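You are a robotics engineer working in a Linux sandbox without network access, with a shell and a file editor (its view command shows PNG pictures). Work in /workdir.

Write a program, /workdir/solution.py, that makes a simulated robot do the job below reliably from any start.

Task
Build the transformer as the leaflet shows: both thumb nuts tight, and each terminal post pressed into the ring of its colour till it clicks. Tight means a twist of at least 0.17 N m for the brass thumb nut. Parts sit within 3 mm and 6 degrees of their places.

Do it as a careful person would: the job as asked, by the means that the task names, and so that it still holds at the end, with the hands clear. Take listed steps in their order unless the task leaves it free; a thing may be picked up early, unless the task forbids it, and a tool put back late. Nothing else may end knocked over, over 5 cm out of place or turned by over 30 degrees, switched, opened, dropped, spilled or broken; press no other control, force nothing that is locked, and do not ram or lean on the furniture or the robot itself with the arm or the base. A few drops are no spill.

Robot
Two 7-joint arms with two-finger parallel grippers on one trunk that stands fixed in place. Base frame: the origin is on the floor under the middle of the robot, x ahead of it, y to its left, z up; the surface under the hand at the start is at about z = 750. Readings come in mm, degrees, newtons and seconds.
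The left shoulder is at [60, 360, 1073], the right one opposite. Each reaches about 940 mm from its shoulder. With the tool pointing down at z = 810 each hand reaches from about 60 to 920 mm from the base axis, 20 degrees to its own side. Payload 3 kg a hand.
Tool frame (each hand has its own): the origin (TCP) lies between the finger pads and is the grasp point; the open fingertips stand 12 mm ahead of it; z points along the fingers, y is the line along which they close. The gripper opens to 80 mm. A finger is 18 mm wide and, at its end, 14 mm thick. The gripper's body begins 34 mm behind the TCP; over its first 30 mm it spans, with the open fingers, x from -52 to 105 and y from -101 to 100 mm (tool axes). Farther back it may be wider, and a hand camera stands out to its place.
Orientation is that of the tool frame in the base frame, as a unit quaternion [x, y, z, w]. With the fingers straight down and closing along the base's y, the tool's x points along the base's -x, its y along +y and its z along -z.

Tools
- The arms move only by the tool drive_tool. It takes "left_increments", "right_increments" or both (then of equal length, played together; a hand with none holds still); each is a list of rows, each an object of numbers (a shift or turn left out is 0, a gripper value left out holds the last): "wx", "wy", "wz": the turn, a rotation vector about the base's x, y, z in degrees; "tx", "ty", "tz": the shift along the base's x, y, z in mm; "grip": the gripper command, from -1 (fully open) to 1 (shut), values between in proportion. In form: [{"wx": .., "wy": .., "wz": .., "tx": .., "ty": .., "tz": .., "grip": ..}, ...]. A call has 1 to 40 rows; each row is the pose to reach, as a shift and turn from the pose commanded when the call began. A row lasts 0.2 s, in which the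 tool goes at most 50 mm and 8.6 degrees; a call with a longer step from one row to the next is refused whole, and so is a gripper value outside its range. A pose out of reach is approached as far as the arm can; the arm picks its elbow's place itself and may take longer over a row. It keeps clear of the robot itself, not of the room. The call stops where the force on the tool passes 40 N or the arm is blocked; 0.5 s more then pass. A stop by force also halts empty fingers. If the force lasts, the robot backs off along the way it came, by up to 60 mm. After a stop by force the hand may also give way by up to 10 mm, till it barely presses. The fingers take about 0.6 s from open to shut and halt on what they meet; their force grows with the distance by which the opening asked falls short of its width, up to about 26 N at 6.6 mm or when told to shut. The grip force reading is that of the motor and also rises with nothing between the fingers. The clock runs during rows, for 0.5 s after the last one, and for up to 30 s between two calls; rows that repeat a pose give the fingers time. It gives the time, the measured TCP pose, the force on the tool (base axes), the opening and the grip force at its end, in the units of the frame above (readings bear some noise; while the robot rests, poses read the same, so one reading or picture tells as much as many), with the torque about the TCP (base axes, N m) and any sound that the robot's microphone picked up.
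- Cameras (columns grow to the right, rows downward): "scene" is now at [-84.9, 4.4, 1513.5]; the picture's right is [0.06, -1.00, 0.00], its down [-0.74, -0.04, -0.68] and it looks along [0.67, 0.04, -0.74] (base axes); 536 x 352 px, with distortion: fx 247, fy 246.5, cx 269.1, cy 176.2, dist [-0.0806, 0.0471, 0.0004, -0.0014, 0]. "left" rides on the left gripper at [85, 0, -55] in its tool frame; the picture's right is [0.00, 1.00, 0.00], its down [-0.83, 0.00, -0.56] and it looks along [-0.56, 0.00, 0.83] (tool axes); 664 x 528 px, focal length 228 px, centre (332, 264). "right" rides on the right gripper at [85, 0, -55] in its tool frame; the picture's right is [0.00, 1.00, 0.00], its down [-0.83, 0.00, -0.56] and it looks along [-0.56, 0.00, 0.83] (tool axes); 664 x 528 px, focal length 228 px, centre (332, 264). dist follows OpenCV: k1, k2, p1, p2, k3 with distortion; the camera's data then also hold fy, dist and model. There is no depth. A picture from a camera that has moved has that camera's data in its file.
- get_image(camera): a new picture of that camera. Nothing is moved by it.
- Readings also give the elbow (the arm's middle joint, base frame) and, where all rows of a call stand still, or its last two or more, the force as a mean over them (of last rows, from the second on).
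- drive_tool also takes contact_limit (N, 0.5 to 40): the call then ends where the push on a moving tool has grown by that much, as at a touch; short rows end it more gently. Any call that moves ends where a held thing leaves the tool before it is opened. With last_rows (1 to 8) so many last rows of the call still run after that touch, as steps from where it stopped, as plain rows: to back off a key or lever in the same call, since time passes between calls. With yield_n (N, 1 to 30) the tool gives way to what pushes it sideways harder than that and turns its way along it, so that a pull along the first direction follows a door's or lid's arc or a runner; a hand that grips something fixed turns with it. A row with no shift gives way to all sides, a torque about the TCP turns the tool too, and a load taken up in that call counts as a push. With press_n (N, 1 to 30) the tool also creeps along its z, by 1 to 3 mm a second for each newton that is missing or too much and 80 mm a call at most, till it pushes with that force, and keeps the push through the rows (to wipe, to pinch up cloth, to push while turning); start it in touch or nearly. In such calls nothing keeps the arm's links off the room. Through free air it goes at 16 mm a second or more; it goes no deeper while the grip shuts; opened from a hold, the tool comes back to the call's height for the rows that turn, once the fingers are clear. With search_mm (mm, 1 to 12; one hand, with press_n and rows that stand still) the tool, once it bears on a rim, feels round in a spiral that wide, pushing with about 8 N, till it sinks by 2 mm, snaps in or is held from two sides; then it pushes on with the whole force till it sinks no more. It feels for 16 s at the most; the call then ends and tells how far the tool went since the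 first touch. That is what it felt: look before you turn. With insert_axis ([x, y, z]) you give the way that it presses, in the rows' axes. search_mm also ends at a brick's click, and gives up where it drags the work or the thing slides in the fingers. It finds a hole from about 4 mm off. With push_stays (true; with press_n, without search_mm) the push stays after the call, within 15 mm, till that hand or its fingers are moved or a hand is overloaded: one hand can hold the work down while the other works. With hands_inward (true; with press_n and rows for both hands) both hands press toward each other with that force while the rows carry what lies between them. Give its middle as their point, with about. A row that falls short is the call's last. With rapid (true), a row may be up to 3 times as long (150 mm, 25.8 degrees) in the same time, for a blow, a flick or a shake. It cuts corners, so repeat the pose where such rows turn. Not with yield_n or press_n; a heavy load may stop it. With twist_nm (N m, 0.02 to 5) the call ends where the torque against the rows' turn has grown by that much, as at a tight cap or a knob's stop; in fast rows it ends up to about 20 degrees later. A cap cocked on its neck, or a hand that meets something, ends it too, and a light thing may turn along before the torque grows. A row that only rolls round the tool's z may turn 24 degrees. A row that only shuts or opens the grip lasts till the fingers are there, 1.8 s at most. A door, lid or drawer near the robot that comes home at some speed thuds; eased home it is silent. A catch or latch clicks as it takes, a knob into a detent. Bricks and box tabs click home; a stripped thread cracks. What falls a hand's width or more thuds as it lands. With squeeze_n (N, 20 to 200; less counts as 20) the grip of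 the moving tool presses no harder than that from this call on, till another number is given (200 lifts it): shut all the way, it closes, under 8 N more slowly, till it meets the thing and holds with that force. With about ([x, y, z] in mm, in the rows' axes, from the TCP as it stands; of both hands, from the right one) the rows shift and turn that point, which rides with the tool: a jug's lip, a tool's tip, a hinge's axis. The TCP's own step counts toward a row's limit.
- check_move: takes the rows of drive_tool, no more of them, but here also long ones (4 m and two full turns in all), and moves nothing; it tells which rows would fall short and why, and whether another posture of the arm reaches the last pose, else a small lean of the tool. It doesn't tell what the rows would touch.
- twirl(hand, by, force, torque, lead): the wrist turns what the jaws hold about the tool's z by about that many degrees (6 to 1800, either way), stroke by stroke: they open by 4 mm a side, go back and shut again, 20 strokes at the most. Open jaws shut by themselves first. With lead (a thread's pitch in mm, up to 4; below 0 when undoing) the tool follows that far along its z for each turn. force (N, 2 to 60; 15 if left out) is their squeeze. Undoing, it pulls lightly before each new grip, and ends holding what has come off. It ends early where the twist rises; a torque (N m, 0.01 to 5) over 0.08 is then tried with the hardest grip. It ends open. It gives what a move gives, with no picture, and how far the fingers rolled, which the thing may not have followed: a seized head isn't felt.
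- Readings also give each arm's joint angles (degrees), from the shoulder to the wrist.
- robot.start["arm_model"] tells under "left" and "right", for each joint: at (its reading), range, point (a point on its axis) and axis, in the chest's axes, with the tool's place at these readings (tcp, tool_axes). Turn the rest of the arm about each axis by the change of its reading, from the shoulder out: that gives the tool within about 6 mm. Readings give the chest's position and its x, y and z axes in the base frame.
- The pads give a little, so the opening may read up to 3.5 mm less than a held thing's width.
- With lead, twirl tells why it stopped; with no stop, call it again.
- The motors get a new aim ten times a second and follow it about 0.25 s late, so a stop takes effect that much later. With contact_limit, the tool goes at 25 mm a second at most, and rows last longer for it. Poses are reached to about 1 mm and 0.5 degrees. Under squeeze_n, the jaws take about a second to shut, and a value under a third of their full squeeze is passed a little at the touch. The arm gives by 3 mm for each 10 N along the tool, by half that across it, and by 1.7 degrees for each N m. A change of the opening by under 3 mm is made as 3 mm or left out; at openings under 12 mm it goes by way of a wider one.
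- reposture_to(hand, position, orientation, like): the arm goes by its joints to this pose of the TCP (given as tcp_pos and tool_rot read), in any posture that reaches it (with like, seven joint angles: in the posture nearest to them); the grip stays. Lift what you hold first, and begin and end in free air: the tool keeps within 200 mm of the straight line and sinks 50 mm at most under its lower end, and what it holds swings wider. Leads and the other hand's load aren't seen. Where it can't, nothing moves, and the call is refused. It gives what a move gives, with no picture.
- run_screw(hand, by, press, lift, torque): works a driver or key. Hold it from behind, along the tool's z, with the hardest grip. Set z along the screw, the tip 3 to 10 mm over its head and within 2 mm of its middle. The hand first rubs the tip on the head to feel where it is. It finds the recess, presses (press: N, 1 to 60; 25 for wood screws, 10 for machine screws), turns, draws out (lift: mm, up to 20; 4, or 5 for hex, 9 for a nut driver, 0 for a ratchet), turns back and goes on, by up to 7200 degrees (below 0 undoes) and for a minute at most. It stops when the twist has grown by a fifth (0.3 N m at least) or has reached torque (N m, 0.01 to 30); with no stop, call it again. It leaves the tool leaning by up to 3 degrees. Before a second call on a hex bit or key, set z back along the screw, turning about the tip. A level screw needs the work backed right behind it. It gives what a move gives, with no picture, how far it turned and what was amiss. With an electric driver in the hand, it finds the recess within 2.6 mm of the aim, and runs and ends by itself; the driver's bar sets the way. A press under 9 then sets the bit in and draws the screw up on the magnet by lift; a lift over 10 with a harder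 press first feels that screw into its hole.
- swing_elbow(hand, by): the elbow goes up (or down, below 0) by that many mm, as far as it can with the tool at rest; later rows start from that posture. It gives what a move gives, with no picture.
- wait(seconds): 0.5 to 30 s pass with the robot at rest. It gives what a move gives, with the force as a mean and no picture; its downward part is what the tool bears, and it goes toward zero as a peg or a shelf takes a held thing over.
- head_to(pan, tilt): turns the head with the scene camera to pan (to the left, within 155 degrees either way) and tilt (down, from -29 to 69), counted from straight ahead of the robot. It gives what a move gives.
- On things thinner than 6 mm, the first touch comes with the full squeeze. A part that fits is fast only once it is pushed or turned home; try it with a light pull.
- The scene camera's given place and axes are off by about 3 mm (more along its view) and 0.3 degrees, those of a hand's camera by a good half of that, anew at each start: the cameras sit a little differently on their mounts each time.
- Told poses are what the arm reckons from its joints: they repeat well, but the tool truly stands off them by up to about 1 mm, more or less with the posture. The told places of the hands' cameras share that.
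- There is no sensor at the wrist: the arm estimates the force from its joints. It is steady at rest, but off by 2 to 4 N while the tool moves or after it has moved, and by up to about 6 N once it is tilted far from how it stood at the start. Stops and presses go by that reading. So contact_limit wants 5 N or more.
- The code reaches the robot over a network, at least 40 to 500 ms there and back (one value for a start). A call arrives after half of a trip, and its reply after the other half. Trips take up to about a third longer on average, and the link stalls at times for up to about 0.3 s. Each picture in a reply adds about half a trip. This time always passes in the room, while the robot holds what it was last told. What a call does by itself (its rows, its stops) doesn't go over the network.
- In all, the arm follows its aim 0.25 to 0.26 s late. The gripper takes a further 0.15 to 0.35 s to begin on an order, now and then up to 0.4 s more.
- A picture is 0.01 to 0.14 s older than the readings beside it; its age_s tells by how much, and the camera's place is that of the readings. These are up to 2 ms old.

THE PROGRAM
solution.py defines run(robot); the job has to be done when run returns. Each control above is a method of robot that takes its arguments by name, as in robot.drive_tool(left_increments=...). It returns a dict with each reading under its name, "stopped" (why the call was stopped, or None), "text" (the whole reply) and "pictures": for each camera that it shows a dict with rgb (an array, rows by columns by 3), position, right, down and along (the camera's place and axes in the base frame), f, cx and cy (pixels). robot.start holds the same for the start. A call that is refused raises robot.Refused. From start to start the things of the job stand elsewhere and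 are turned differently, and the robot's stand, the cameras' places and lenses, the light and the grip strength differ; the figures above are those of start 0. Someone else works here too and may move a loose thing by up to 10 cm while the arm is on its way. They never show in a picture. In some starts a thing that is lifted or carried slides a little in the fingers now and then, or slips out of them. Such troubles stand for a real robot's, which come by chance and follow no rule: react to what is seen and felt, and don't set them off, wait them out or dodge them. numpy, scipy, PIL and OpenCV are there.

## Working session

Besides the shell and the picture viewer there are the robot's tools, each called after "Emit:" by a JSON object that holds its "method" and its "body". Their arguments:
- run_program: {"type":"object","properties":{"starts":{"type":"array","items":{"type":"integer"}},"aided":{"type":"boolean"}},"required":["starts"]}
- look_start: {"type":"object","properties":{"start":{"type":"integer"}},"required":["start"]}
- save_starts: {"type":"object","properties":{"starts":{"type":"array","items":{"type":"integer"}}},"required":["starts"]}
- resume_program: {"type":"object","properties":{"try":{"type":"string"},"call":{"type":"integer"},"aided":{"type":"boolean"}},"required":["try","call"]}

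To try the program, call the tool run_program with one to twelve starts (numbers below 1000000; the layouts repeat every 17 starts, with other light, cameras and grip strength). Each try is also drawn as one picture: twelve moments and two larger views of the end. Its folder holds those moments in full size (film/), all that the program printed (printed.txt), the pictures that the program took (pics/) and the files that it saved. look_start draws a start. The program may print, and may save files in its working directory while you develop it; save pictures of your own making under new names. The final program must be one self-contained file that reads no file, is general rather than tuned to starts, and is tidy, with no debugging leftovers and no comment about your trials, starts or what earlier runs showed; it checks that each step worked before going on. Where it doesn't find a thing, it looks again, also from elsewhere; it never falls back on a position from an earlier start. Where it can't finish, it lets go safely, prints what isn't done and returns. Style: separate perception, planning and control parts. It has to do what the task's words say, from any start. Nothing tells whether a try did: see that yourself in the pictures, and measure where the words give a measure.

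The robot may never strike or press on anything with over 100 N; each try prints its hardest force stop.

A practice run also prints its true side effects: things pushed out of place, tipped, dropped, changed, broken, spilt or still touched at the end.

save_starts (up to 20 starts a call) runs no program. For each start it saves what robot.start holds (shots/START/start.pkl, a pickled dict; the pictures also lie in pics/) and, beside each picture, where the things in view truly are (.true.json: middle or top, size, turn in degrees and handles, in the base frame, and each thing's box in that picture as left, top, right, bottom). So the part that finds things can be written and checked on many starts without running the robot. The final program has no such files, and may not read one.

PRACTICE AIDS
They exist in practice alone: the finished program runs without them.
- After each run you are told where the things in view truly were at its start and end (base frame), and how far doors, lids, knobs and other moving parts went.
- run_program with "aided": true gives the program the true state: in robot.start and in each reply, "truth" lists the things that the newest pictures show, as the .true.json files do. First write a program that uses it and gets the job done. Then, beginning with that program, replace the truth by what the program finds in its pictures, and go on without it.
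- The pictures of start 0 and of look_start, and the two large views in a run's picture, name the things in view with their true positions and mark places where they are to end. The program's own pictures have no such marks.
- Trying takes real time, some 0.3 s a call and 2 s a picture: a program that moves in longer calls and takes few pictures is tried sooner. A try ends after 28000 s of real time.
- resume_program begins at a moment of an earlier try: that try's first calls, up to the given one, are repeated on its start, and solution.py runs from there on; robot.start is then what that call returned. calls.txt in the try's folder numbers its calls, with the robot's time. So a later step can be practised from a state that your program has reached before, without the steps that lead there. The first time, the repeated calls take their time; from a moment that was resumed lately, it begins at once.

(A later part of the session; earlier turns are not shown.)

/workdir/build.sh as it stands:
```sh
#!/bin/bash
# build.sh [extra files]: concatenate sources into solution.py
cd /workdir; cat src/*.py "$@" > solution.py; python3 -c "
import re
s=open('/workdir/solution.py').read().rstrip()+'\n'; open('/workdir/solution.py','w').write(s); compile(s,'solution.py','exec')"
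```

Emit:
{"method": "run_program", "body": {"starts": [1838,1839,1840,1841,1842,1843,1844,1845,1846,1847,1848,1849]}}

```text
start 1838: the program ran to its end; ended at 1211 s after 896 calls; force stops 0; side effects: none; picture: runs/058_start1838/film.png
truly, at the start (base frame, mm): transformer core middle [645.0, 17.0, 820.0], turned -97.0 degrees; green spacer middle [523.0, 65.0, 755.0], turned -45.0 degrees; green spacer middle [464.0, 261.0, 755.0], turned -53.0 degrees; bare copper coil middle [640.0, 342.0, 762.0], turned 124.0 degrees; bare copper coil middle [882.0, 284.0, 762.0], turned 31.0 degrees; green spacer middle [671.0, 426.0, 755.0], turned 68.0 degrees; green spacer middle [704.0, 191.0, 755.0], turned -73.0 degrees; taped coil middle [532.0, 367.0, 760.0], turned 128.0 degrees; taped coil middle [529.0, 161.0, 760.0], turned 56.0 degrees; core yoke middle [752.0, 31.0, 758.0], turned -89.0 degrees; porcelain sleeve middle [604.0, 179.0, 757.0], turned 94.0 degrees; porcelain sleeve middle [465.0, -43.0, 757.0], turned -96.0 degrees; terminal board middle [728.0, -230.0, 766.0], turned -90.0 degrees; brass thumb nut middle [794.0, -350.0, 757.0], turned 99.0 degrees; brass thumb nut middle [484.0, -237.0, 757.0], turned -104.0 degrees; green terminal post middle [743.0, -94.0, 757.0], turned -170.0 degrees
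truly, at the end (base frame, mm): transformer core middle [645.0, 17.0, 820.0], turned -98.0 degrees; green spacer middle [641.0, -17.0, 783.0], turned -8.0 degrees; green spacer middle [641.0, -17.0, 817.0], turned -8.0 degrees; bare copper coil middle [650.0, 52.0, 800.0], turned 173.0 degrees; bare copper coil middle [640.0, -18.0, 800.0], turned -98.0 degrees; green spacer middle [650.0, 51.0, 817.0], turned 83.0 degrees; green spacer middle [650.0, 51.0, 783.0], turned 172.0 degrees; taped coil middle [641.0, -18.0, 832.0], turned -98.0 degrees; taped coil middle [650.0, 51.0, 832.0], turned 83.0 degrees; core yoke middle [646.0, 17.0, 853.0], turned -97.0 degrees; porcelain sleeve middle [656.0, 92.0, 868.0], turned -153.0 degrees; porcelain sleeve middle [636.0, -59.0, 868.0], turned 17.0 degrees; terminal board middle [646.0, 17.0, 879.0], turned -98.0 degrees; brass thumb nut middle [655.0, 92.0, 890.0], turned 174.0 degrees; brass thumb nut middle [635.0, -59.0, 890.0], turned -59.0 degrees; green terminal post middle [743.0, -94.0, 757.0], turned -170.0 degrees
Stopped: the left arm has no clear way. Not done: put on the black post; put on the red post; put on the yellow post; put on the green post; put on the blue post

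start 1839: the program ran to its end; ended at 1426 s after 621 calls; force stops 0; side effects: none; picture: runs/058_start1839/film.png
truly, at the start (base frame, mm): transformer core middle [744.0, -94.0, 820.0], turned -88.0 degrees; green spacer middle [574.0, 54.0, 755.0], turned -169.0 degrees; green spacer middle [678.0, 274.0, 755.0], turned 94.0 degrees; bare copper coil middle [818.0, 317.0, 762.0], turned 106.0 degrees; bare copper coil middle [742.0, 84.0, 762.0], turned -135.0 degrees; green spacer middle [492.0, 68.0, 755.0], turned -173.0 degrees; green spacer middle [882.0, 111.0, 755.0], turned -177.0 degrees; taped coil middle [890.0, 202.0, 760.0], turned -67.0 degrees; taped coil middle [726.0, 180.0, 760.0], turned 138.0 degrees; core yoke middle [867.0, -68.0, 758.0], turned -107.0 degrees; porcelain sleeve middle [658.0, -325.0, 757.0], turned 94.0 degrees; porcelain sleeve middle [628.0, -69.0, 757.0], turned 0.0 degrees; terminal board middle [864.0, -338.0, 766.0], turned -87.0 degrees; brass thumb nut middle [864.0, -198.0, 757.0], turned 24.0 degrees; brass thumb nut middle [665.0, -424.0, 757.0], turned 36.0 degrees; green terminal post middle [541.0, -149.0, 757.0], turned 168.0 degrees
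truly, at the end (base frame, mm): transformer core middle [744.0, -94.0, 820.0], turned -88.0 degrees; green spacer middle [743.0, -59.0, 783.0], turned 92.0 degrees; green spacer middle [743.0, -59.0, 817.0], turned 2.0 degrees; bare copper coil middle [745.0, -128.0, 800.0], turned -88.0 degrees; bare copper coil middle [742.0, -58.0, 800.0], turned 92.0 degrees; green spacer middle [745.0, -128.0, 783.0], turned 92.0 degrees; green spacer middle [745.0, -129.0, 817.0], turned -88.0 degrees; taped coil middle [746.0, -129.0, 832.0], turned -178.0 degrees; taped coil middle [743.0, -59.0, 832.0], turned 2.0 degrees; core yoke middle [744.0, -94.0, 853.0], turned 92.0 degrees; porcelain sleeve middle [747.0, -170.0, 868.0], turned 142.0 degrees; terminal board middle [745.0, -93.0, 879.0], turned -88.0 degrees; brass thumb nut middle [746.0, -170.0, 890.0], turned 172.0 degrees; brass thumb nut middle [741.0, -18.0, 890.0], turned -70.0 degrees; green terminal post middle [745.0, -115.0, 888.0], turned -75.0 degrees; black terminal post middle [743.0, -49.0, 888.0], turned 93.0 degrees
The transformer is built: both nuts are tight and all five posts have clicked home.

start 1840: the program ran to its end; ended at 1583 s after 683 calls; force stops 0; side effects: none; picture: runs/058_start1840/film.png
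truly, at the start (base frame, mm): transformer core middle [748.0, 20.0, 820.0], turned -90.0 degrees; green spacer middle [708.0, 179.0, 755.0], turned 31.0 degrees; green spacer middle [648.0, 333.0, 755.0], turned -24.0 degrees; bare copper coil middle [708.0, 255.0, 762.0], turned 1.0 degrees; bare copper coil middle [720.0, 420.0, 762.0], turned -165.0 degrees; green spacer middle [526.0, 217.0, 755.0], turned 58.0 degrees; green spacer middle [767.0, 341.0, 755.0], turned 71.0 degrees; taped coil middle [555.0, 335.0, 760.0], turned -91.0 degrees; taped coil middle [872.0, 251.0, 760.0], turned 145.0 degrees; core yoke middle [873.0, 45.0, 758.0], turned -74.0 degrees; porcelain sleeve middle [941.0, -348.0, 757.0], turned 164.0 degrees; porcelain sleeve middle [522.0, 68.0, 757.0], turned 53.0 degrees; terminal board middle [828.0, -183.0, 766.0], turned -94.0 degrees; brass thumb nut middle [655.0, -41.0, 757.0], turned 92.0 degrees; brass thumb nut middle [773.0, -386.0, 757.0], turned -136.0 degrees; green terminal post middle [634.0, 89.0, 757.0], turned 48.0 degrees
truly, at the end (base frame, mm): transformer core middle [748.0, 20.0, 820.0], turned -90.0 degrees; green spacer middle [748.0, 55.0, 817.0], turned 0.0 degrees; green spacer middle [748.0, -14.0, 817.0], turned 180.0 degrees; bare copper coil middle [748.0, -15.0, 800.0], turned 90.0 degrees; bare copper coil middle [749.0, 56.0, 800.0], turned 180.0 degrees; green spacer middle [748.0, -14.0, 783.0], turned 180.0 degrees; green spacer middle [748.0, 55.0, 783.0], turned -91.0 degrees; taped coil middle [749.0, 56.0, 832.0], turned 179.0 degrees; taped coil middle [748.0, -14.0, 832.0], turned 180.0 degrees; core yoke middle [748.0, 21.0, 853.0], turned -90.0 degrees; porcelain sleeve middle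 [748.0, -55.0, 868.0], turned -22.0 degrees; terminal board middle [749.0, 21.0, 879.0], turned -90.0 degrees; brass thumb nut middle [748.0, 96.0, 890.0], turned -178.0 degrees; brass thumb nut middle [748.0, -56.0, 890.0], turned -47.0 degrees; green terminal post middle [749.0, -1.0, 888.0], turned -87.0 degrees; black terminal post middle [749.0, 65.0, 888.0], turned -121.0 degrees
The transformer is built: both nuts are tight and all five posts have clicked home.

start 1841: the program ran to its end; ended at 1322 s after 589 calls; force stops 0; side effects: none; picture: runs/058_start1841/film.png
truly, at the start (base frame, mm): transformer core middle [693.0, -34.0, 820.0], turned 95.0 degrees; green spacer middle [569.0, 69.0, 755.0], turned 23.0 degrees; green spacer middle [606.0, 299.0, 755.0], turned -148.0 degrees; bare copper coil middle [716.0, 116.0, 762.0], turned -94.0 degrees; bare copper coil middle [684.0, 283.0, 762.0], turned -92.0 degrees; green spacer middle [638.0, 202.0, 755.0], turned 39.0 degrees; green spacer middle [780.0, 250.0, 755.0], turned 50.0 degrees; taped coil middle [800.0, 353.0, 760.0], turned -51.0 degrees; taped coil middle [793.0, -2.0, 760.0], turned 91.0 degrees; core yoke middle [485.0, -16.0, 758.0], turned 90.0 degrees; porcelain sleeve middle [630.0, -271.0, 757.0], turned 133.0 degrees; porcelain sleeve middle [806.0, -137.0, 757.0], turned -60.0 degrees; terminal board middle [789.0, -260.0, 766.0], turned -93.0 degrees; brass thumb nut middle [753.0, -430.0, 757.0], turned -77.0 degrees; brass thumb nut middle [544.0, -295.0, 757.0], turned -115.0 degrees; green terminal post middle [607.0, -358.0, 757.0], turned 82.0 degrees
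truly, at the end (base frame, mm): transformer core middle [693.0, -34.0, 820.0], turned 95.0 degrees; green spacer middle [697.0, -70.0, 783.0], turned 95.0 degrees; green spacer middle [697.0, -69.0, 817.0], turned 95.0 degrees; bare copper coil middle [690.0, 1.0, 800.0], turned -84.0 degrees; bare copper coil middle [697.0, -70.0, 800.0], turned 5.0 degrees; green spacer middle [690.0, 1.0, 817.0], turned -84.0 degrees; green spacer middle [690.0, 1.0, 783.0], turned 95.0 degrees; taped coil middle [690.0, 1.0, 832.0], turned 6.0 degrees; taped coil middle [697.0, -70.0, 832.0], turned -175.0 degrees; core yoke middle [693.0, -34.0, 853.0], turned 96.0 degrees; porcelain sleeve middle [700.0, -110.0, 868.0], turned 56.0 degrees; terminal board middle [693.0, -35.0, 879.0], turned -84.0 degrees; brass thumb nut middle [686.0, 41.0, 890.0], turned 65.0 degrees; brass thumb nut middle [700.0, -110.0, 890.0], turned -138.0 degrees; green terminal post middle [695.0, -57.0, 888.0], turned -43.0 degrees; black terminal post middle [689.0, 9.0, 888.0], turned 52.0 degrees
The transformer is built: both nuts are tight and all five posts have clicked home.

start 1842: the program ran to its end; ended at 1507 s after 606 calls; force stops 0; side effects: none; picture: runs/058_start1842/film.png
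truly, at the start (base frame, mm): transformer core middle [656.0, -142.0, 820.0], turned -89.0 degrees; green spacer middle [432.0, -55.0, 755.0], turned -94.0 degrees; green spacer middle [437.0, 70.0, 755.0], turned 139.0 degrees; bare copper coil middle [682.0, 22.0, 762.0], turned -94.0 degrees; bare copper coil middle [474.0, 252.0, 762.0], turned 156.0 degrees; green spacer middle [593.0, 127.0, 755.0], turned -38.0 degrees; green spacer middle [685.0, 99.0, 755.0], turned 57.0 degrees; taped coil middle [806.0, 171.0, 760.0], turned 138.0 degrees; taped coil middle [555.0, -62.0, 760.0], turned -81.0 degrees; core yoke middle [767.0, -81.0, 758.0], turned -78.0 degrees; porcelain sleeve middle [912.0, -364.0, 757.0], turned -83.0 degrees; porcelain sleeve middle [484.0, -132.0, 757.0], turned 139.0 degrees; terminal board middle [737.0, -351.0, 766.0], turned -79.0 degrees; brass thumb nut middle [429.0, -212.0, 757.0], turned -115.0 degrees; brass thumb nut middle [713.0, -552.0, 757.0], turned -132.0 degrees; green terminal post middle [656.0, -533.0, 757.0], turned 95.0 degrees
truly, at the end (base frame, mm): transformer core middle [654.0, -142.0, 820.0], turned -90.0 degrees; green spacer middle [654.0, -107.0, 817.0], turned -90.0 degrees; green spacer middle [655.0, -177.0, 817.0], turned 90.0 degrees; bare copper coil middle [654.0, -107.0, 800.0], turned -90.0 degrees; bare copper coil middle [654.0, -178.0, 800.0], turned -90.0 degrees; green spacer middle [655.0, -177.0, 783.0], turned 90.0 degrees; green spacer middle [654.0, -107.0, 783.0], turned -90.0 degrees; taped coil middle [654.0, -177.0, 832.0], turned 0.0 degrees; taped coil middle [654.0, -107.0, 832.0], turned -180.0 degrees; core yoke middle [654.0, -142.0, 853.0], turned -90.0 degrees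; porcelain sleeve middle [654.0, -218.0, 868.0], turned 98.0 degrees; porcelain sleeve middle [654.0, -67.0, 868.0], turned 62.0 degrees; terminal board middle [655.0, -142.0, 879.0], turned -90.0 degrees; brass thumb nut middle [655.0, -218.0, 890.0], turned -143.0 degrees; brass thumb nut middle [654.0, -66.0, 890.0], turned -82.0 degrees; green terminal post middle [655.0, -164.0, 888.0], turned -50.0 degrees
The transformer is built: both nuts are tight and all five posts have clicked home.

start 1843: the program ran to its end; ended at 1472 s after 526 calls; force stops 0; side effects: none; picture: runs/058_start1843/film.png
truly, at the start (base frame, mm): transformer core middle [666.0, -68.0, 820.0], turned -101.0 degrees; green spacer middle [539.0, 204.0, 755.0], turned -65.0 degrees; green spacer middle [485.0, 90.0, 755.0], turned -67.0 degrees; bare copper coil middle [442.0, 188.0, 762.0], turned -15.0 degrees; bare copper coil middle [669.0, 287.0, 762.0], turned -167.0 degrees; green spacer middle [504.0, -135.0, 755.0], turned 174.0 degrees; green spacer middle [550.0, -43.0, 755.0], turned -117.0 degrees; taped coil middle [748.0, 273.0, 760.0], turned 26.0 degrees; taped coil middle [700.0, 116.0, 760.0], turned -167.0 degrees; core yoke middle [762.0, -64.0, 758.0], turned -90.0 degrees; porcelain sleeve middle [434.0, -376.0, 757.0], turned 129.0 degrees; porcelain sleeve middle [415.0, -330.0, 757.0], turned 3.0 degrees; terminal board middle [728.0, -330.0, 766.0], turned -90.0 degrees; brass thumb nut middle [595.0, -266.0, 757.0], turned 48.0 degrees; brass thumb nut middle [803.0, -345.0, 757.0], turned -37.0 degrees; green terminal post middle [754.0, -446.0, 757.0], turned -166.0 degrees
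truly, at the end (base frame, mm): transformer core middle [666.0, -68.0, 820.0], turned -100.0 degrees; green spacer middle [660.0, -103.0, 817.0], turned -10.0 degrees; green spacer middle [660.0, -103.0, 783.0], turned -11.0 degrees; bare copper coil middle [660.0, -103.0, 800.0], turned 80.0 degrees; bare copper coil middle [673.0, -34.0, 800.0], turned 80.0 degrees; green spacer middle [672.0, -34.0, 783.0], turned 79.0 degrees; green spacer middle [673.0, -34.0, 817.0], turned 170.0 degrees; taped coil middle [661.0, -103.0, 832.0], turned 80.0 degrees; taped coil middle [673.0, -34.0, 832.0], turned 80.0 degrees; core yoke middle [667.0, -69.0, 853.0], turned -100.0 degrees; porcelain sleeve middle [653.0, -143.0, 868.0], turned 66.0 degrees; terminal board middle [667.0, -68.0, 879.0], turned -100.0 degrees; brass thumb nut middle [652.0, -143.0, 890.0], turned -6.0 degrees; brass thumb nut middle [680.0, 6.0, 890.0], turned 70.0 degrees; green terminal post middle [663.0, -89.0, 888.0], turned -69.0 degrees; black terminal post middle [674.0, -24.0, 888.0], turned 78.0 degrees
The transformer is built: both nuts are tight and all five posts have clicked home.

start 1844: the program ran to its end; ended at 1499 s after 633 calls; force stops 0; side effects: none; picture: runs/058_start1844/film.png
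truly, at the start (base frame, mm): transformer core middle [648.0, 47.0, 820.0], turned -91.0 degrees; green spacer middle [645.0, 278.0, 755.0], turned -121.0 degrees; green spacer middle [464.0, 350.0, 755.0], turned 102.0 degrees; bare copper coil middle [768.0, 264.0, 762.0], turned 138.0 degrees; bare copper coil middle [679.0, 402.0, 762.0], turned 127.0 degrees; green spacer middle [532.0, 177.0, 755.0], turned -109.0 degrees; green spacer middle [522.0, 13.0, 755.0], turned 95.0 degrees; taped coil middle [587.0, 437.0, 760.0], turned 98.0 degrees; taped coil middle [406.0, 188.0, 760.0], turned -6.0 degrees; core yoke middle [741.0, 110.0, 758.0], turned -89.0 degrees; porcelain sleeve middle [604.0, -119.0, 757.0], turned -172.0 degrees; porcelain sleeve middle [591.0, -206.0, 757.0], turned -5.0 degrees; terminal board middle [712.0, -234.0, 766.0], turned -88.0 degrees; brass thumb nut middle [709.0, -100.0, 757.0], turned 159.0 degrees; brass thumb nut middle [605.0, -375.0, 757.0], turned -92.0 degrees; green terminal post middle [451.0, 17.0, 757.0], turned 36.0 degrees
truly, at the end (base frame, mm): transformer core middle [649.0, 47.0, 820.0], turned -91.0 degrees; green spacer middle [650.0, 82.0, 783.0], turned -90.0 degrees; green spacer middle [649.0, 12.0, 817.0], turned 179.0 degrees; bare copper coil middle [650.0, 82.0, 800.0], turned 179.0 degrees; bare copper coil middle [649.0, 12.0, 800.0], turned 179.0 degrees; green spacer middle [649.0, 12.0, 783.0], turned -1.0 degrees; green spacer middle [650.0, 82.0, 817.0], turned -1.0 degrees; taped coil middle [650.0, 82.0, 832.0], turned 89.0 degrees; taped coil middle [649.0, 12.0, 832.0], turned 89.0 degrees; core yoke middle [650.0, 47.0, 853.0], turned 89.0 degrees; porcelain sleeve middle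 [648.0, -29.0, 868.0], turned 10.0 degrees; terminal board middle [649.0, 47.0, 879.0], turned -91.0 degrees; brass thumb nut middle [650.0, 123.0, 890.0], turned 51.0 degrees; brass thumb nut middle [647.0, -29.0, 890.0], turned -153.0 degrees; green terminal post middle [648.0, 25.0, 888.0], turned -124.0 degrees; black terminal post middle [650.0, 91.0, 888.0], turned -32.0 degrees
The transformer is built: both nuts are tight and all five posts have clicked home.

start 1845: the program ran to its end; ended at 1298 s after 558 calls; force stops 0; side effects: none; picture: runs/058_start1845/film.png
truly, at the start (base frame, mm): transformer core middle [646.0, -30.0, 820.0], turned -89.0 degrees; green spacer middle [451.0, -42.0, 755.0], turned 37.0 degrees; green spacer middle [460.0, 145.0, 755.0], turned 104.0 degrees; bare copper coil middle [645.0, 176.0, 762.0], turned 80.0 degrees; bare copper coil middle [626.0, 319.0, 762.0], turned 63.0 degrees; green spacer middle [548.0, -25.0, 755.0], turned 179.0 degrees; green spacer middle [710.0, 276.0, 755.0], turned -1.0 degrees; taped coil middle [793.0, 279.0, 760.0], turned -179.0 degrees; taped coil middle [745.0, 114.0, 760.0], turned 169.0 degrees; core yoke middle [784.0, -29.0, 758.0], turned -89.0 degrees; porcelain sleeve middle [575.0, -185.0, 757.0], turned 59.0 degrees; porcelain sleeve middle [459.0, -304.0, 757.0], turned 174.0 degrees; terminal board middle [721.0, -286.0, 766.0], turned -90.0 degrees; brass thumb nut middle [845.0, -279.0, 757.0], turned -19.0 degrees; brass thumb nut middle [797.0, -205.0, 757.0], turned 44.0 degrees; green terminal post middle [550.0, -299.0, 757.0], turned 142.0 degrees
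truly, at the end (base frame, mm): transformer core middle [646.0, -30.0, 820.0], turned -89.0 degrees; green spacer middle [646.0, -65.0, 817.0], turned -179.0 degrees; green spacer middle [646.0, -65.0, 783.0], turned 0.0 degrees; bare copper coil middle [646.0, 6.0, 800.0], turned 1.0 degrees; bare copper coil middle [646.0, -66.0, 800.0], turned 91.0 degrees; green spacer middle [646.0, 5.0, 817.0], turned 91.0 degrees; green spacer middle [646.0, 5.0, 783.0], turned -89.0 degrees; taped coil middle [646.0, -65.0, 832.0], turned -89.0 degrees; taped coil middle [646.0, 5.0, 832.0], turned 91.0 degrees; core yoke middle [646.0, -29.0, 853.0], turned -89.0 degrees; porcelain sleeve middle [647.0, -105.0, 868.0], turned 68.0 degrees; terminal board middle [646.0, -30.0, 879.0], turned -89.0 degrees; brass thumb nut middle [647.0, -106.0, 890.0], turned 20.0 degrees; brass thumb nut middle [645.0, 46.0, 890.0], turned 75.0 degrees; green terminal post middle [647.0, -52.0, 888.0], turned -58.0 degrees; black terminal post middle [645.0, 14.0, 888.0], turned 134.0 degrees
The transformer is built: both nuts are tight and all five posts have clicked home.

start 1846: the program ran to its end; ended at 1769 s after 739 calls; force stops 0; side effects: none; picture: runs/058_start1846/film.png
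truly, at the start (base frame, mm): transformer core middle [703.0, 7.0, 820.0], turned -86.0 degrees; green spacer middle [503.0, 73.0, 755.0], turned 56.0 degrees; green spacer middle [559.0, 191.0, 755.0], turned 107.0 degrees; bare copper coil middle [684.0, 360.0, 762.0], turned -129.0 degrees; bare copper coil middle [893.0, 278.0, 762.0], turned 27.0 degrees; green spacer middle [665.0, 147.0, 755.0], turned -180.0 degrees; green spacer middle [436.0, 198.0, 755.0], turned 155.0 degrees; taped coil middle [647.0, 238.0, 760.0], turned -141.0 degrees; taped coil middle [786.0, 183.0, 760.0], turned -144.0 degrees; core yoke middle [828.0, 4.0, 758.0], turned -99.0 degrees; porcelain sleeve middle [586.0, 5.0, 757.0], turned -91.0 degrees; porcelain sleeve middle [571.0, -132.0, 757.0], turned 62.0 degrees; terminal board middle [806.0, -280.0, 766.0], turned -98.0 degrees; brass thumb nut middle [549.0, -54.0, 757.0], turned -168.0 degrees; brass thumb nut middle [777.0, -451.0, 757.0], turned 28.0 degrees; green terminal post middle [502.0, -11.0, 757.0], turned -19.0 degrees
truly, at the end (base frame, mm): transformer core middle [702.0, 6.0, 820.0], turned -87.0 degrees; green spacer middle [704.0, -28.0, 783.0], turned 4.0 degrees; green spacer middle [700.0, 41.0, 783.0], turned 93.0 degrees; bare copper coil middle [700.0, 42.0, 800.0], turned -87.0 degrees; bare copper coil middle [705.0, -28.0, 800.0], turned -177.0 degrees; green spacer middle [705.0, -29.0, 817.0], turned -177.0 degrees; green spacer middle [701.0, 41.0, 817.0], turned -177.0 degrees; taped coil middle [704.0, -29.0, 832.0], turned -87.0 degrees; taped coil middle [701.0, 41.0, 832.0], turned -87.0 degrees; core yoke middle [702.0, 7.0, 853.0], turned -87.0 degrees; porcelain sleeve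 middle [706.0, -69.0, 868.0], turned -20.0 degrees; terminal board middle [702.0, 7.0, 879.0], turned -87.0 degrees; brass thumb nut middle [698.0, 82.0, 890.0], turned 49.0 degrees; brass thumb nut middle [706.0, -70.0, 890.0], turned -178.0 degrees; green terminal post middle [703.0, -15.0, 888.0], turned -42.0 degrees; blue terminal post middle [704.0, -37.0, 888.0], turned -77.0 degrees
The transformer is built: both nuts are tight and all five posts have clicked home.

start 1847: the program ran to its end; ended at 1209 s after 522 calls; force stops 0; side effects: none; picture: runs/058_start1847/film.png
truly, at the start (base frame, mm): transformer core middle [704.0, -123.0, 820.0], turned -102.0 degrees; green spacer middle [653.0, 287.0, 755.0], turned -136.0 degrees; green spacer middle [533.0, 178.0, 755.0], turned 54.0 degrees; bare copper coil middle [568.0, -167.0, 762.0], turned -177.0 degrees; bare copper coil middle [524.0, 58.0, 762.0], turned 27.0 degrees; green spacer middle [634.0, 105.0, 755.0], turned -140.0 degrees; green spacer middle [615.0, 198.0, 755.0], turned 102.0 degrees; taped coil middle [752.0, 191.0, 760.0], turned -170.0 degrees; taped coil middle [770.0, 61.0, 760.0], turned 133.0 degrees; core yoke middle [494.0, -38.0, 758.0], turned 15.0 degrees; porcelain sleeve middle [587.0, -348.0, 757.0], turned -31.0 degrees; porcelain sleeve middle [759.0, -571.0, 757.0], turned 173.0 degrees; terminal board middle [728.0, -380.0, 766.0], turned -90.0 degrees; brass thumb nut middle [797.0, -289.0, 757.0], turned 27.0 degrees; brass thumb nut middle [559.0, -498.0, 757.0], turned -67.0 degrees; green terminal post middle [680.0, -365.0, 757.0], turned 85.0 degrees
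truly, at the end (base frame, mm): transformer core middle [703.0, -123.0, 820.0], turned -102.0 degrees; green spacer middle [709.0, -88.0, 817.0], turned 78.0 degrees; green spacer middle [695.0, -157.0, 783.0], turned 168.0 degrees; bare copper coil middle [709.0, -88.0, 800.0], turned 78.0 degrees; bare copper coil middle [695.0, -157.0, 800.0], turned 78.0 degrees; green spacer middle [710.0, -89.0, 783.0], turned 78.0 degrees; green spacer middle [695.0, -157.0, 817.0], turned 168.0 degrees; taped coil middle [709.0, -88.0, 832.0], turned 78.0 degrees; taped coil middle [695.0, -157.0, 832.0], turned 168.0 degrees; core yoke middle [702.0, -123.0, 853.0], turned 78.0 degrees; porcelain sleeve middle [687.0, -197.0, 868.0], turned -47.0 degrees; terminal board middle [703.0, -123.0, 879.0], turned -102.0 degrees; brass thumb nut middle [718.0, -49.0, 890.0], turned -25.0 degrees; brass thumb nut middle [687.0, -197.0, 890.0], turned -91.0 degrees; green terminal post middle [698.0, -145.0, 888.0], turned -59.0 degrees; black terminal post middle [712.0, -80.0, 888.0], turned -67.0 degrees
The transformer is built: both nuts are tight and all five posts have clicked home.

start 1848: the program ran to its end; ended at 1379 s after 542 calls; force stops 0; side effects: none; picture: runs/058_start1848/film.png
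truly, at the start (base frame, mm): transformer core middle [652.0, -147.0, 820.0], turned -82.0 degrees; green spacer middle [446.0, 77.0, 755.0], turned -76.0 degrees; green spacer middle [464.0, 215.0, 755.0], turned 60.0 degrees; bare copper coil middle [532.0, 43.0, 762.0], turned -122.0 degrees; bare copper coil middle [673.0, 271.0, 762.0], turned -169.0 degrees; green spacer middle [791.0, 198.0, 755.0], turned 67.0 degrees; green spacer middle [679.0, 6.0, 755.0], turned 82.0 degrees; taped coil middle [582.0, 261.0, 760.0], turned -78.0 degrees; taped coil middle [624.0, 147.0, 760.0], turned -40.0 degrees; core yoke middle [750.0, -132.0, 758.0], turned -97.0 degrees; porcelain sleeve middle [517.0, -258.0, 757.0], turned 175.0 degrees; porcelain sleeve middle [504.0, -94.0, 757.0], turned 27.0 degrees; terminal board middle [725.0, -378.0, 766.0], turned -87.0 degrees; brass thumb nut middle [797.0, -289.0, 757.0], turned -57.0 degrees; brass thumb nut middle [532.0, -408.0, 757.0], turned -66.0 degrees; green terminal post middle [799.0, -399.0, 757.0], turned -160.0 degrees
truly, at the end (base frame, mm): transformer core middle [652.0, -147.0, 820.0], turned -82.0 degrees; green spacer middle [656.0, -181.0, 783.0], turned 7.0 degrees; green spacer middle [656.0, -181.0, 817.0], turned -172.0 degrees; bare copper coil middle [656.0, -182.0, 800.0], turned -172.0 degrees; bare copper coil middle [647.0, -112.0, 800.0], turned 98.0 degrees; green spacer middle [647.0, -113.0, 783.0], turned 8.0 degrees; green spacer middle [647.0, -112.0, 817.0], turned 98.0 degrees; taped coil middle [656.0, -182.0, 832.0], turned -172.0 degrees; taped coil middle [648.0, -112.0, 832.0], turned -82.0 degrees; core yoke middle [651.0, -147.0, 853.0], turned -82.0 degrees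; porcelain sleeve middle [663.0, -222.0, 868.0], turned -132.0 degrees; porcelain sleeve middle [642.0, -72.0, 868.0], turned -71.0 degrees; terminal board middle [652.0, -147.0, 879.0], turned -82.0 degrees; brass thumb nut middle [642.0, -72.0, 890.0], turned -51.0 degrees; brass thumb nut middle [662.0, -222.0, 890.0], turned 47.0 degrees; green terminal post middle [655.0, -169.0, 888.0], turned -38.0 degrees
The transformer is built: both nuts are tight and all five posts have clicked home.

start 1849: the program ran to its end; ended at 1294 s after 588 calls; force stops 0; side effects: none; picture: runs/058_start1849/film.png
truly, at the start (base frame, mm): transformer core middle [689.0, 19.0, 820.0], turned -93.0 degrees; green spacer middle [534.0, 13.0, 755.0], turned -176.0 degrees; green spacer middle [812.0, 288.0, 755.0], turned -111.0 degrees; bare copper coil middle [626.0, 222.0, 762.0], turned -97.0 degrees; bare copper coil middle [811.0, 425.0, 762.0], turned 164.0 degrees; green spacer middle [590.0, 109.0, 755.0], turned -14.0 degrees; green spacer middle [793.0, 189.0, 755.0], turned 90.0 degrees; taped coil middle [660.0, 394.0, 760.0], turned 85.0 degrees; taped coil middle [510.0, 189.0, 760.0], turned 84.0 degrees; core yoke middle [789.0, 9.0, 758.0], turned -87.0 degrees; porcelain sleeve middle [606.0, -17.0, 757.0], turned -177.0 degrees; porcelain sleeve middle [837.0, -194.0, 757.0], turned -72.0 degrees; terminal board middle [760.0, -206.0, 766.0], turned -89.0 degrees; brass thumb nut middle [548.0, -128.0, 757.0], turned 165.0 degrees; brass thumb nut middle [482.0, -82.0, 757.0], turned 93.0 degrees; green terminal post middle [647.0, 155.0, 757.0], turned 169.0 degrees
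truly, at the end (base frame, mm): transformer core middle [689.0, 19.0, 820.0], turned -93.0 degrees; green spacer middle [687.0, -16.0, 817.0], turned -93.0 degrees; green spacer middle [691.0, 54.0, 783.0], turned 177.0 degrees; bare copper coil middle [687.0, -16.0, 800.0], turned -3.0 degrees; bare copper coil middle [690.0, 54.0, 800.0], turned -3.0 degrees; green spacer middle [686.0, -16.0, 783.0], turned 86.0 degrees; green spacer middle [691.0, 54.0, 817.0], turned -3.0 degrees; taped coil middle [691.0, 54.0, 832.0], turned -93.0 degrees; taped coil middle [687.0, -16.0, 832.0], turned 86.0 degrees; core yoke middle [689.0, 19.0, 853.0], turned -93.0 degrees; porcelain sleeve middle [685.0, -57.0, 868.0], turned -41.0 degrees; terminal board middle [689.0, 19.0, 879.0], turned -93.0 degrees; brass thumb nut middle [693.0, 95.0, 890.0], turned -115.0 degrees; brass thumb nut middle [684.0, -57.0, 890.0], turned 126.0 degrees; green terminal post middle [688.0, -3.0, 888.0], turned -67.0 degrees; black terminal post middle [692.0, 63.0, 888.0], turned -71.0 degrees
The transformer is built: both nuts are tight and all five posts have clicked home.
```

```bash
cd /workdir; ls runs/058_start1838 runs/058_start1838/film; wc -l runs/058_start1838/calls.txt; sed -n 470,560p runs/058_start1838/calls.txt | cut -c1-200
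```

```text
runs/058_start1838:
calls.txt
film
film.png
pics
printed.txt
solution.py

runs/058_start1838/film:
00_0s.png
01_45s.png
02_71s.png
03_111s.png
04_169s.png
05_234s.png
06_290s.png
07_413s.png
08_666s.png
09_948s.png
10_1052s.png
11_1211s.png
896 runs/058_start1838/calls.txt
470 1057.9 s drive_tool
471 1060.0 s reposture_to
472 1060.1 s check_move
473 1060.2 s check_move
474 1060.4 s check_move
475 1060.6 s check_move
476 1060.8 s check_move
477 1061.5 s drive_tool
478 1062.3 s drive_tool
479 1063.0 s drive_tool
480 1063.1 s check_move
481 1063.2 s check_move
482 1063.5 s check_move
483 1063.6 s check_move
484 1063.9 s check_move
485 1064.6 s drive_tool
486 1065.4 s reposture_to
487 1065.5 s check_move
488 1065.7 s check_move
489 1065.9 s check_move
490 1066.0 s check_move
491 1066.2 s check_move
492 1067.0 s drive_tool
493 1067.7 s drive_tool
494 1068.4 s drive_tool
495 1068.6 s check_move
496 1068.7 s check_move
497 1068.9 s check_move
498 1069.0 s check_move
499 1069.2 s check_move
500 1070.0 s drive_tool
501 1070.7 s reposture_to
502 1070.9 s check_move
503 1071.0 s check_move
504 1071.3 s check_move
505 1071.4 s check_move
506 1071.7 s check_move
507 1072.5 s drive_tool
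508 1073.2 s drive_tool
509 1074.0 s drive_tool
510 1074.1 s check_move
511 1074.2 s check_move
512 1074.4 s check_move
513 1074.5 s check_move
514 1074.8 s check_move
515 1075.5 s drive_tool
516 1076.3 s reposture_to
517 1076.4 s check_move
518 1076.6 s check_move
519 1076.8 s check_move
520 1077.0 s check_move
521 1077.1 s check_move
522 1077.9 s drive_tool
523 1078.6 s drive_tool
524 1079.4 s drive_tool
525 1079.5 s check_move
526 1079.6 s check_move
527 1079.8 s check_move
528 1079.9 s check_move
529 1080.2 s check_move
530 1080.9 s drive_tool
531 1081.7 s reposture_to
532 1081.8 s check_move
533 1082.0 s check_move
534 1082.2 s check_move
535 1082.3 s check_move
536 1082.5 s check_move
537 1083.3 s drive_tool
538 1084.0 s drive_tool
539 1084.7 s drive_tool
540 1084.8 s check_move
541 1085.0 s check_move
542 1085.2 s check_move
543 1085.4 s check_move
544 1085.7 s check_move
545 1086.4 s drive_tool
546 1087.2 s reposture_to
547 1087.3 s check_move
548 1087.4 s check_move
549 1087.6 s check_move
550 1087.7 s check_move
551 1087.9 s check_move
552 1088.6 s drive_tool
553 1089.4 s drive_tool
554 1090.1 s drive_tool
555 1090.2 s check_move
556 1090.4 s check_move
557 1090.5 s check_move
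558 1090.7 s check_move
559 1090.9 s check_move
560 1091.7 s drive_tool
```

View /workdir/runs/058_start1838/film.png

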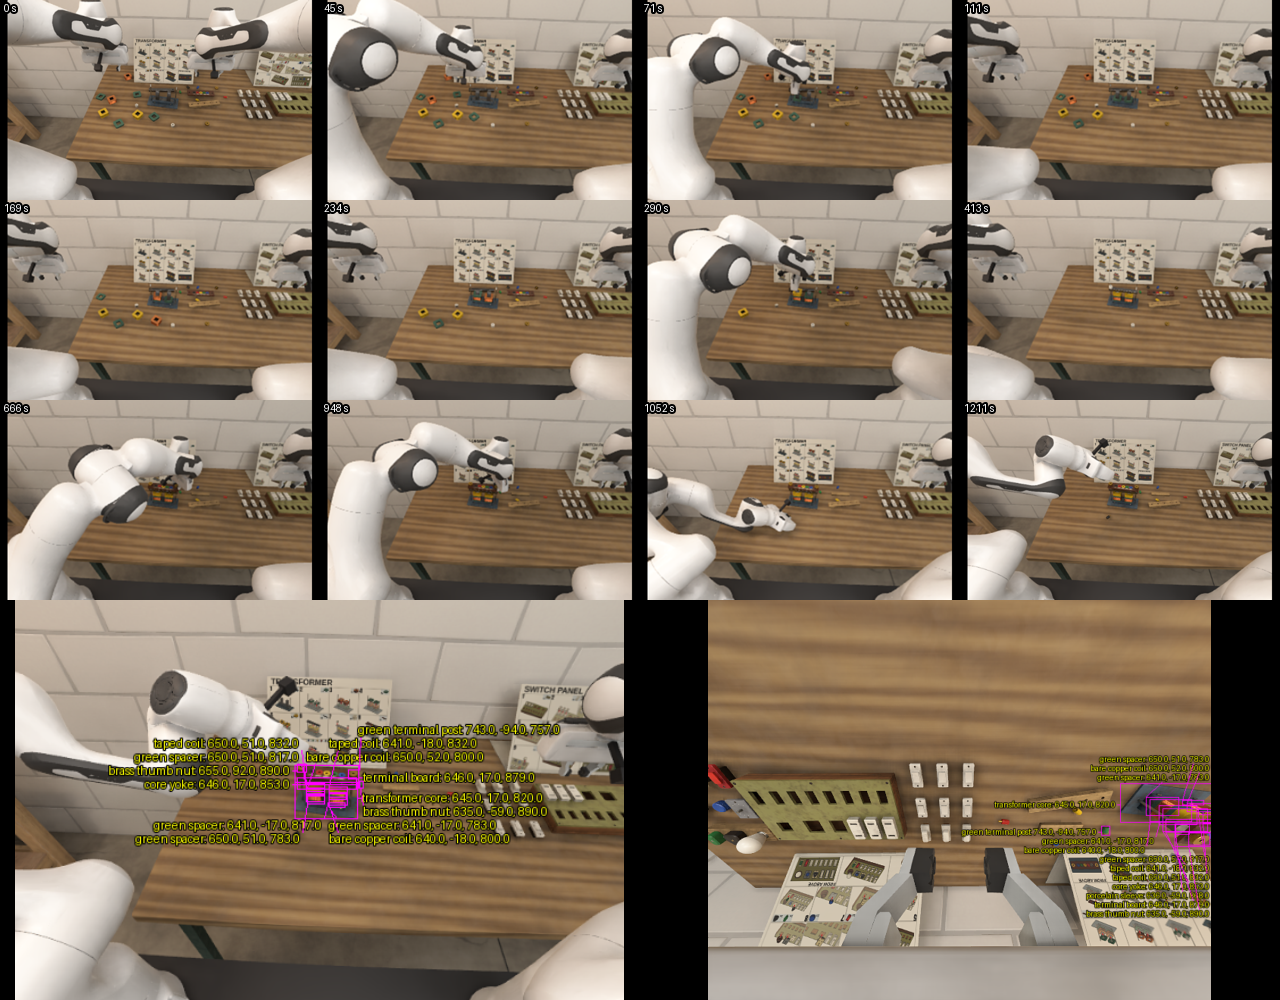

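```bash
cd /workdir; cp solution.py final_058.py; sed -n 425,472p runs/058_start1838/calls.txt | tr '\n' ';' | cut -c1-2000; echo; ./build.sh dev.py; cat dev.py
```

```text
425 1008.5 s check_move;426 1015.1 s drive_tool;427 1015.2 s check_move;428 1021.0 s drive_tool;429 1023.1 s drive_tool;430 1023.1 s get_image;431 1024.3 s drive_tool;432 1026.0 s drive_tool;433 1027.0 s drive_tool;434 1028.0 s check_move;435 1029.2 s check_move;436 1029.6 s check_move;437 1030.2 s check_move;438 1031.6 s check_move;439 1032.7 s check_move;440 1033.5 s drive_tool;441 1035.2 s drive_tool;442 1035.7 s check_move;443 1035.8 s check_move;444 1036.2 s check_move;445 1036.6 s check_move;446 1037.1 s check_move;447 1037.6 s check_move;448 1038.3 s drive_tool;449 1040.1 s drive_tool;450 1041.4 s check_move;451 1042.5 s check_move;452 1042.8 s check_move;453 1043.3 s check_move;454 1043.8 s check_move;455 1044.4 s check_move;456 1045.2 s drive_tool;457 1046.9 s drive_tool;458 1047.4 s check_move;459 1049.1 s drive_tool;460 1050.4 s swing_elbow;461 1052.1 s drive_tool;462 1053.3 s drive_tool;463 1054.6 s drive_tool;464 1054.7 s get_image;465 1055.0 s check_move;466 1055.2 s check_move;467 1055.4 s check_move;468 1055.5 s check_move;469 1055.7 s check_move;470 1057.9 s drive_tool;471 1060.0 s reposture_to;472 1060.1 s check_move;



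# ---- development logging (not part of the final program)
import pickle, time, traceback
np.set_printoptions(precision=1, suppress=True, linewidth=200)
_LOG = open('log.txt', 'w', buffering=1)
_N = [0]; _TR = []
def _log(*a): print(*a, file=_LOG)
class _Robot:
    def __init__(s, r): s.r, s.start, s.Refused = r, r.start, r.Refused
    def __getattr__(s, k):
        def call(**kw):
            rep = getattr(s.r, k)(**kw); _N[0] += 1
            if k == 'check_move':
                if 'short' in rep['text']: _log(f'  #{_N[0]} check', rep['text'][:200])
                return rep
            if k == 'get_image':
                _log(f'  #{_N[0]} image', kw['camera'])
                _TR[:] = rep.get('truth', [])
                return rep
            h = kw.get('hand') or ('left' if 'left_increments' in kw else 'right')
            rows = kw.get(h + '_increments', [])
            o = {a: b for a, b in kw.items() if a not in ('hand', h + '_increments', 'insert_axis')}
            extra = [l[:150] for l in rep['text'].split('\n') if l and not re.match(r'(left|right|chest|head|time|stopped|stops so)', l)]
            if 'time' in rep:
                _log(f'  #{_N[0]} t{rep["time"]:.0f} {h[0]}', k if k != 'drive_tool' else f'{len(rows)}r', o or '', np.array(rep[h + '_tcp_pos']), 'F', np.array(rep[h + '_contact_force']), 'op', rep[h + '_opening'], 'J', *np.round(rep[h + '_joint angles']).astype(int),
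                     ('STOP ' + rep['stopped'].split('; the comm')[0][:130]) if rep['stopped'] else '', *extra)
            return rep
        return call
def _wrap(cls, name, before=None, after=None):
    f = getattr(cls, name)
    def g(*a, **k):
        if before: _log(before(*a, **k))
        r = f(*a, **k)
        if after: _log(after(r, *a, **k))
        return r
    setattr(cls, name, g)
def _true(kind, middle):
    ts = [t for t in _TR if kind.name.split()[-1] in t['name'] and kind.name.split()[0] in t['name']]
    if not ts: return ''
    t = min(ts, key=lambda t: norm(t['centre'] - middle))
    return f" TRUE{np.array(t['centre']) - middle} tilt{t.get('tilt')}"
def _mid(kind, frame): return apply(frame, (kind.shape.corners.min(0) + kind.shape.corners.max(0)) / 2)
def _vs(w):
    off = []
    for t in _TR:
        ds = [norm(_mid(k.kind, k.frame) - t['centre']) for k in w.known() if k.kind.name.split()[-1] in t['name']]
        if re.search('spacer|coil|yoke|sleeve|board|nut|post', t['name']) and min(ds, default=99) > 5: off.append((t['name'], t['centre'], t.get('tilt')))
    return f'OFF{off}' if off else ''
def _tilt(t): return angle_between(t.frame[:3, :3] @ t.rest.pose[2, :3], UP)
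def _fr(f): return f'{f[:3,3]} {heading(f[:,0]):.1f}' if f is not None else 'None'
_wrap(World, 'follow', after=lambda r, w, t, v, reach, *a: ' block' if t.kind is BLOCK else f' follow {t.kind.name} {reach:.0f} {r} q{t.quality:.2f} {_fr(t.base)} rest{t.kind.rests.index(t.rest)}' + f' TILTED{_tilt(t):.0f}' * t.tilted + _true(t.kind, _mid(t.kind, t.frame)))
_wrap(World, 'follow_core', after=lambda r, w, *a: f' core {r} q{w.core.quality:.2f} {_fr(w.core.frame)}')
_wrap(World, 'height_seen', after=lambda r, w, seat, *a: f' seen_on q{seat.part.quality:.2f} {r if r is None else round(r,1)}')
_wrap(Hand, 'tighten', before=lambda h, s, *a: f'TIGHTEN {h.name} {s.x} {a[1]} fully={int(a[2])}')
_wrap(Hand, 'press_home', before=lambda h, s, *a: f'PRESS')
_wrap(Hand, 'resists', after=lambda r, *a: f' resists {r}')
_wrap(World, 'review', after=lambda r, w, *a: f' review missing {[t.kind.name for t in w.missing()]} ' + _vs(w))
_wrap(World, 'find_perched', after=lambda r, w, t, *a: f' perched {t.kind.name} q{t.quality:.2f} {_fr(t.frame)}')
_wrap(Builder, 'clear_up', before=lambda b: f'CLEAR {b.doubt}')
_wrap(World, 'survey', after=lambda r, w, *a: 'SURVEY ' + '; '.join(f'{t.kind.name} q{t.quality:.2f}' for t in w.things if t.frame is None or t.quality < 0.6) + f' missing {[t.kind.name for t in w.missing()]}')
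_wrap(World, 'ring_colours', after=lambda r, *a: f' rings {r}')
_wrap(Arm, 'settle', after=lambda r, a, t, *x: f' settled err {a.tool[:3,3]-t[:3,3]} off {r}')
_wrap(Hand, 'height_over', after=lambda r, h, s: f' height {r:.1f} (seat {s.height} entry {s.entry})')
_wrap(Hand, 'reach_for', before=lambda h, t, g: f'TAKE {h.name} {t.kind.name} {_fr(t.base)} ' + (f'TOUCH {g.along}' if isinstance(g, Touch) else f'yaw{g.yaw} l{g.lean} s{g.skew} r{g.roll} a{g.along} g{g.gap} '))
_wrap(Hand, 'drag', before=lambda h, t, tr: f'DRAG to {_fr(tr[-1][1])}')
_wrap(Hand, 'set_down', before=lambda h, b, *a: f'DOWN {_fr(b)}')
_wrap(Hand, 'bring_over', before=lambda h, s, y: f'OVER x{s.x} yaw{y}')
_hs = hold_seen
def hold_seen(kind, hold, view):
    r = _hs(kind, hold, view)
    _log(f' hold q{r[1]:.2f} {r[0][:3,3]} d{r[0][:3,3]-hold[:3,3]} {to_rotvec(r[0][:3,:3]@hold[:3,:3].T)}' + _true(kind, _mid(kind, view.tool @ r[0]))); return r
_sh = swung_hold
def swung_hold(kind, hold, view, sink, swings):
    r = _sh(kind, hold, view, sink, swings)
    if sink < 1: _log(f' swing {distance(r[0], hold)[1]:.1f} q{r[1]:.2f}')
    return r
_T = Trouble.__init__
def _ti(s, m): _log('TROUBLE', m); Exception.__init__(s, m)
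Trouble.__init__ = _ti
_B = []
def _dump(b):
    w = b.world; ix = lambda t: None if t is None else w.things.index(t)
    return dict(things=[(t.frame, t.rest and t.kind.rests.index(t.rest), t.seat, t.quality) for t in w.things], fixtures=[t.frame for t in w.fixtures],
                bench=None, parts=[(ix(s.part), s.side, s.firm, s.snug, s.tight) for s in b.seats + b.post_seats],
                hands={k: (h.mount, h.wood, h.aim, h.opening, ix(h.held), h.hold) for k, h in b.hands.items()})
_STATES = {}
_look = Arm.look
def _lk(a):
    v = _look(a); _STATES[_N[0]] = dict(_dump(_B[0]), hand=a.side); return v
Arm.look = _lk
_adv = Builder.advance
def _advance(b, seat):
    _log(f'ADVANCE after #{_N[0]} {seat}'); _STATES[-_N[0]] = _dump(b); _adv(b, seat)
Builder.advance = _advance
_init = Builder.__init__
RESUME = None
def _bi(b, robot):
    _init(b, robot); _B.append(b)
    if RESUME:
        import base64, zlib
        n, st, bare = pickle.loads(zlib.decompress(base64.b64decode(RESUME))); w = b.world; _N[0] = n
        for t, (f, r, s, q) in zip(w.things, st['things']): t.frame, t.rest, t.seat, t.quality = f, None if r is None else t.kind.rests[r], s, q
        w.fixtures = [Thing(BLOCK, f, BLOCK.rests[0]) for f in st['fixtures']]
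        m = w.bench = BenchMap.__new__(BenchMap); m.grid = area_grid(BENCH_AREA, MAP_STEP, TABLE); m.bare, m.points = bare
        m.room = ndimage.distance_transform_edt(m.bare) * MAP_STEP; w.first_map = m
        if len(st['parts']) > len(b.seats): b.post_seats = [Seat(POSTS[c], x, 8, 18) for c, x in zip(POST_COLOURS, SOCKET_X)]
        b.core_seen = True
        for s, p in zip(b.seats + b.post_seats, st['parts']): s.part = None if p[0] is None else w.things[p[0]]; s.side, s.firm, s.snug, s.tight = p[1:]
        for k, h in b.hands.items(): h.mount, h.wood, h.aim = st['hands'][k][:3]
Builder.__init__ = _bi
_note = Builder.note
def _nt(b, t):
    if not isinstance(t, Trouble): _log('TROUBLE EXC', ''.join(traceback.format_exception(type(t), t, t.__traceback__))[-900:])
    _note(b, t)
Builder.note = _nt
_run = run
def run(robot):
    try: _run(_Robot(robot))
    except Exception: _log(traceback.format_exc()); print(traceback.format_exc()[-300:])
    finally: pickle.dump((_STATES, _B[0].world.bench and (_B[0].world.bench.bare, _B[0].world.bench.points)), open('states.pkl', 'wb'))
```

View /workdir/runs/058_start1838/film/10_1052s.png

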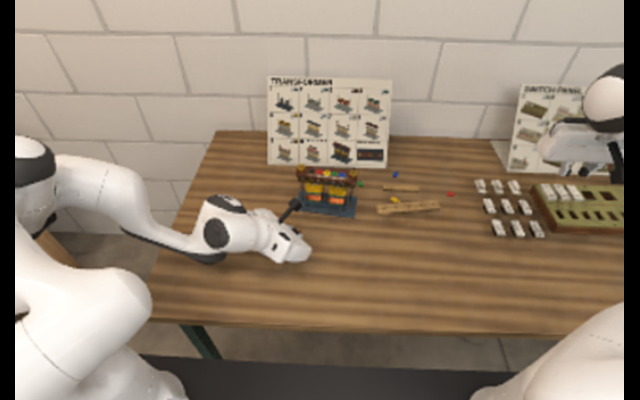

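Emit:
{"method": "run_program", "body": {"starts": [1838]}}

```text
start 1838: the program ran to its end; ended at 1317 s after 615 calls; force stops 0; side effects: none; picture: runs/059_start1838/film.png
truly, at the start (base frame, mm): transformer core middle [645.0, 17.0, 820.0], turned -97.0 degrees; green spacer middle [523.0, 65.0, 755.0], turned -45.0 degrees; green spacer middle [464.0, 261.0, 755.0], turned -53.0 degrees; bare copper coil middle [640.0, 342.0, 762.0], turned 124.0 degrees; bare copper coil middle [882.0, 284.0, 762.0], turned 31.0 degrees; green spacer middle [671.0, 426.0, 755.0], turned 68.0 degrees; green spacer middle [704.0, 191.0, 755.0], turned -73.0 degrees; taped coil middle [532.0, 367.0, 760.0], turned 128.0 degrees; taped coil middle [529.0, 161.0, 760.0], turned 56.0 degrees; core yoke middle [752.0, 31.0, 758.0], turned -89.0 degrees; porcelain sleeve middle [604.0, 179.0, 757.0], turned 94.0 degrees; porcelain sleeve middle [465.0, -43.0, 757.0], turned -96.0 degrees; terminal board middle [728.0, -230.0, 766.0], turned -90.0 degrees; brass thumb nut middle [794.0, -350.0, 757.0], turned 99.0 degrees; brass thumb nut middle [484.0, -237.0, 757.0], turned -104.0 degrees; green terminal post middle [743.0, -94.0, 757.0], turned -170.0 degrees
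truly, at the end (base frame, mm): transformer core middle [645.0, 17.0, 820.0], turned -98.0 degrees; green spacer middle [641.0, -18.0, 783.0], turned -98.0 degrees; green spacer middle [640.0, -18.0, 817.0], turned -8.0 degrees; bare copper coil middle [649.0, 52.0, 800.0], turned 83.0 degrees; bare copper coil middle [641.0, -18.0, 800.0], turned -98.0 degrees; green spacer middle [650.0, 51.0, 817.0], turned 83.0 degrees; green spacer middle [650.0, 51.0, 783.0], turned -98.0 degrees; taped coil middle [641.0, -19.0, 832.0], turned -98.0 degrees; taped coil middle [650.0, 51.0, 832.0], turned 82.0 degrees; core yoke middle [646.0, 17.0, 853.0], turned -98.0 degrees; porcelain sleeve middle [636.0, -59.0, 868.0], turned 15.0 degrees; terminal board middle [645.0, 17.0, 879.0], turned -98.0 degrees; brass thumb nut middle [655.0, 92.0, 890.0], turned -172.0 degrees; brass thumb nut middle [635.0, -59.0, 890.0], turned -65.0 degrees; green terminal post middle [642.0, -5.0, 888.0], turned -91.0 degrees; black terminal post middle [651.0, 60.0, 888.0], turned 126.0 degrees
The transformer is built: both nuts are tight and all five posts have clicked home.
```

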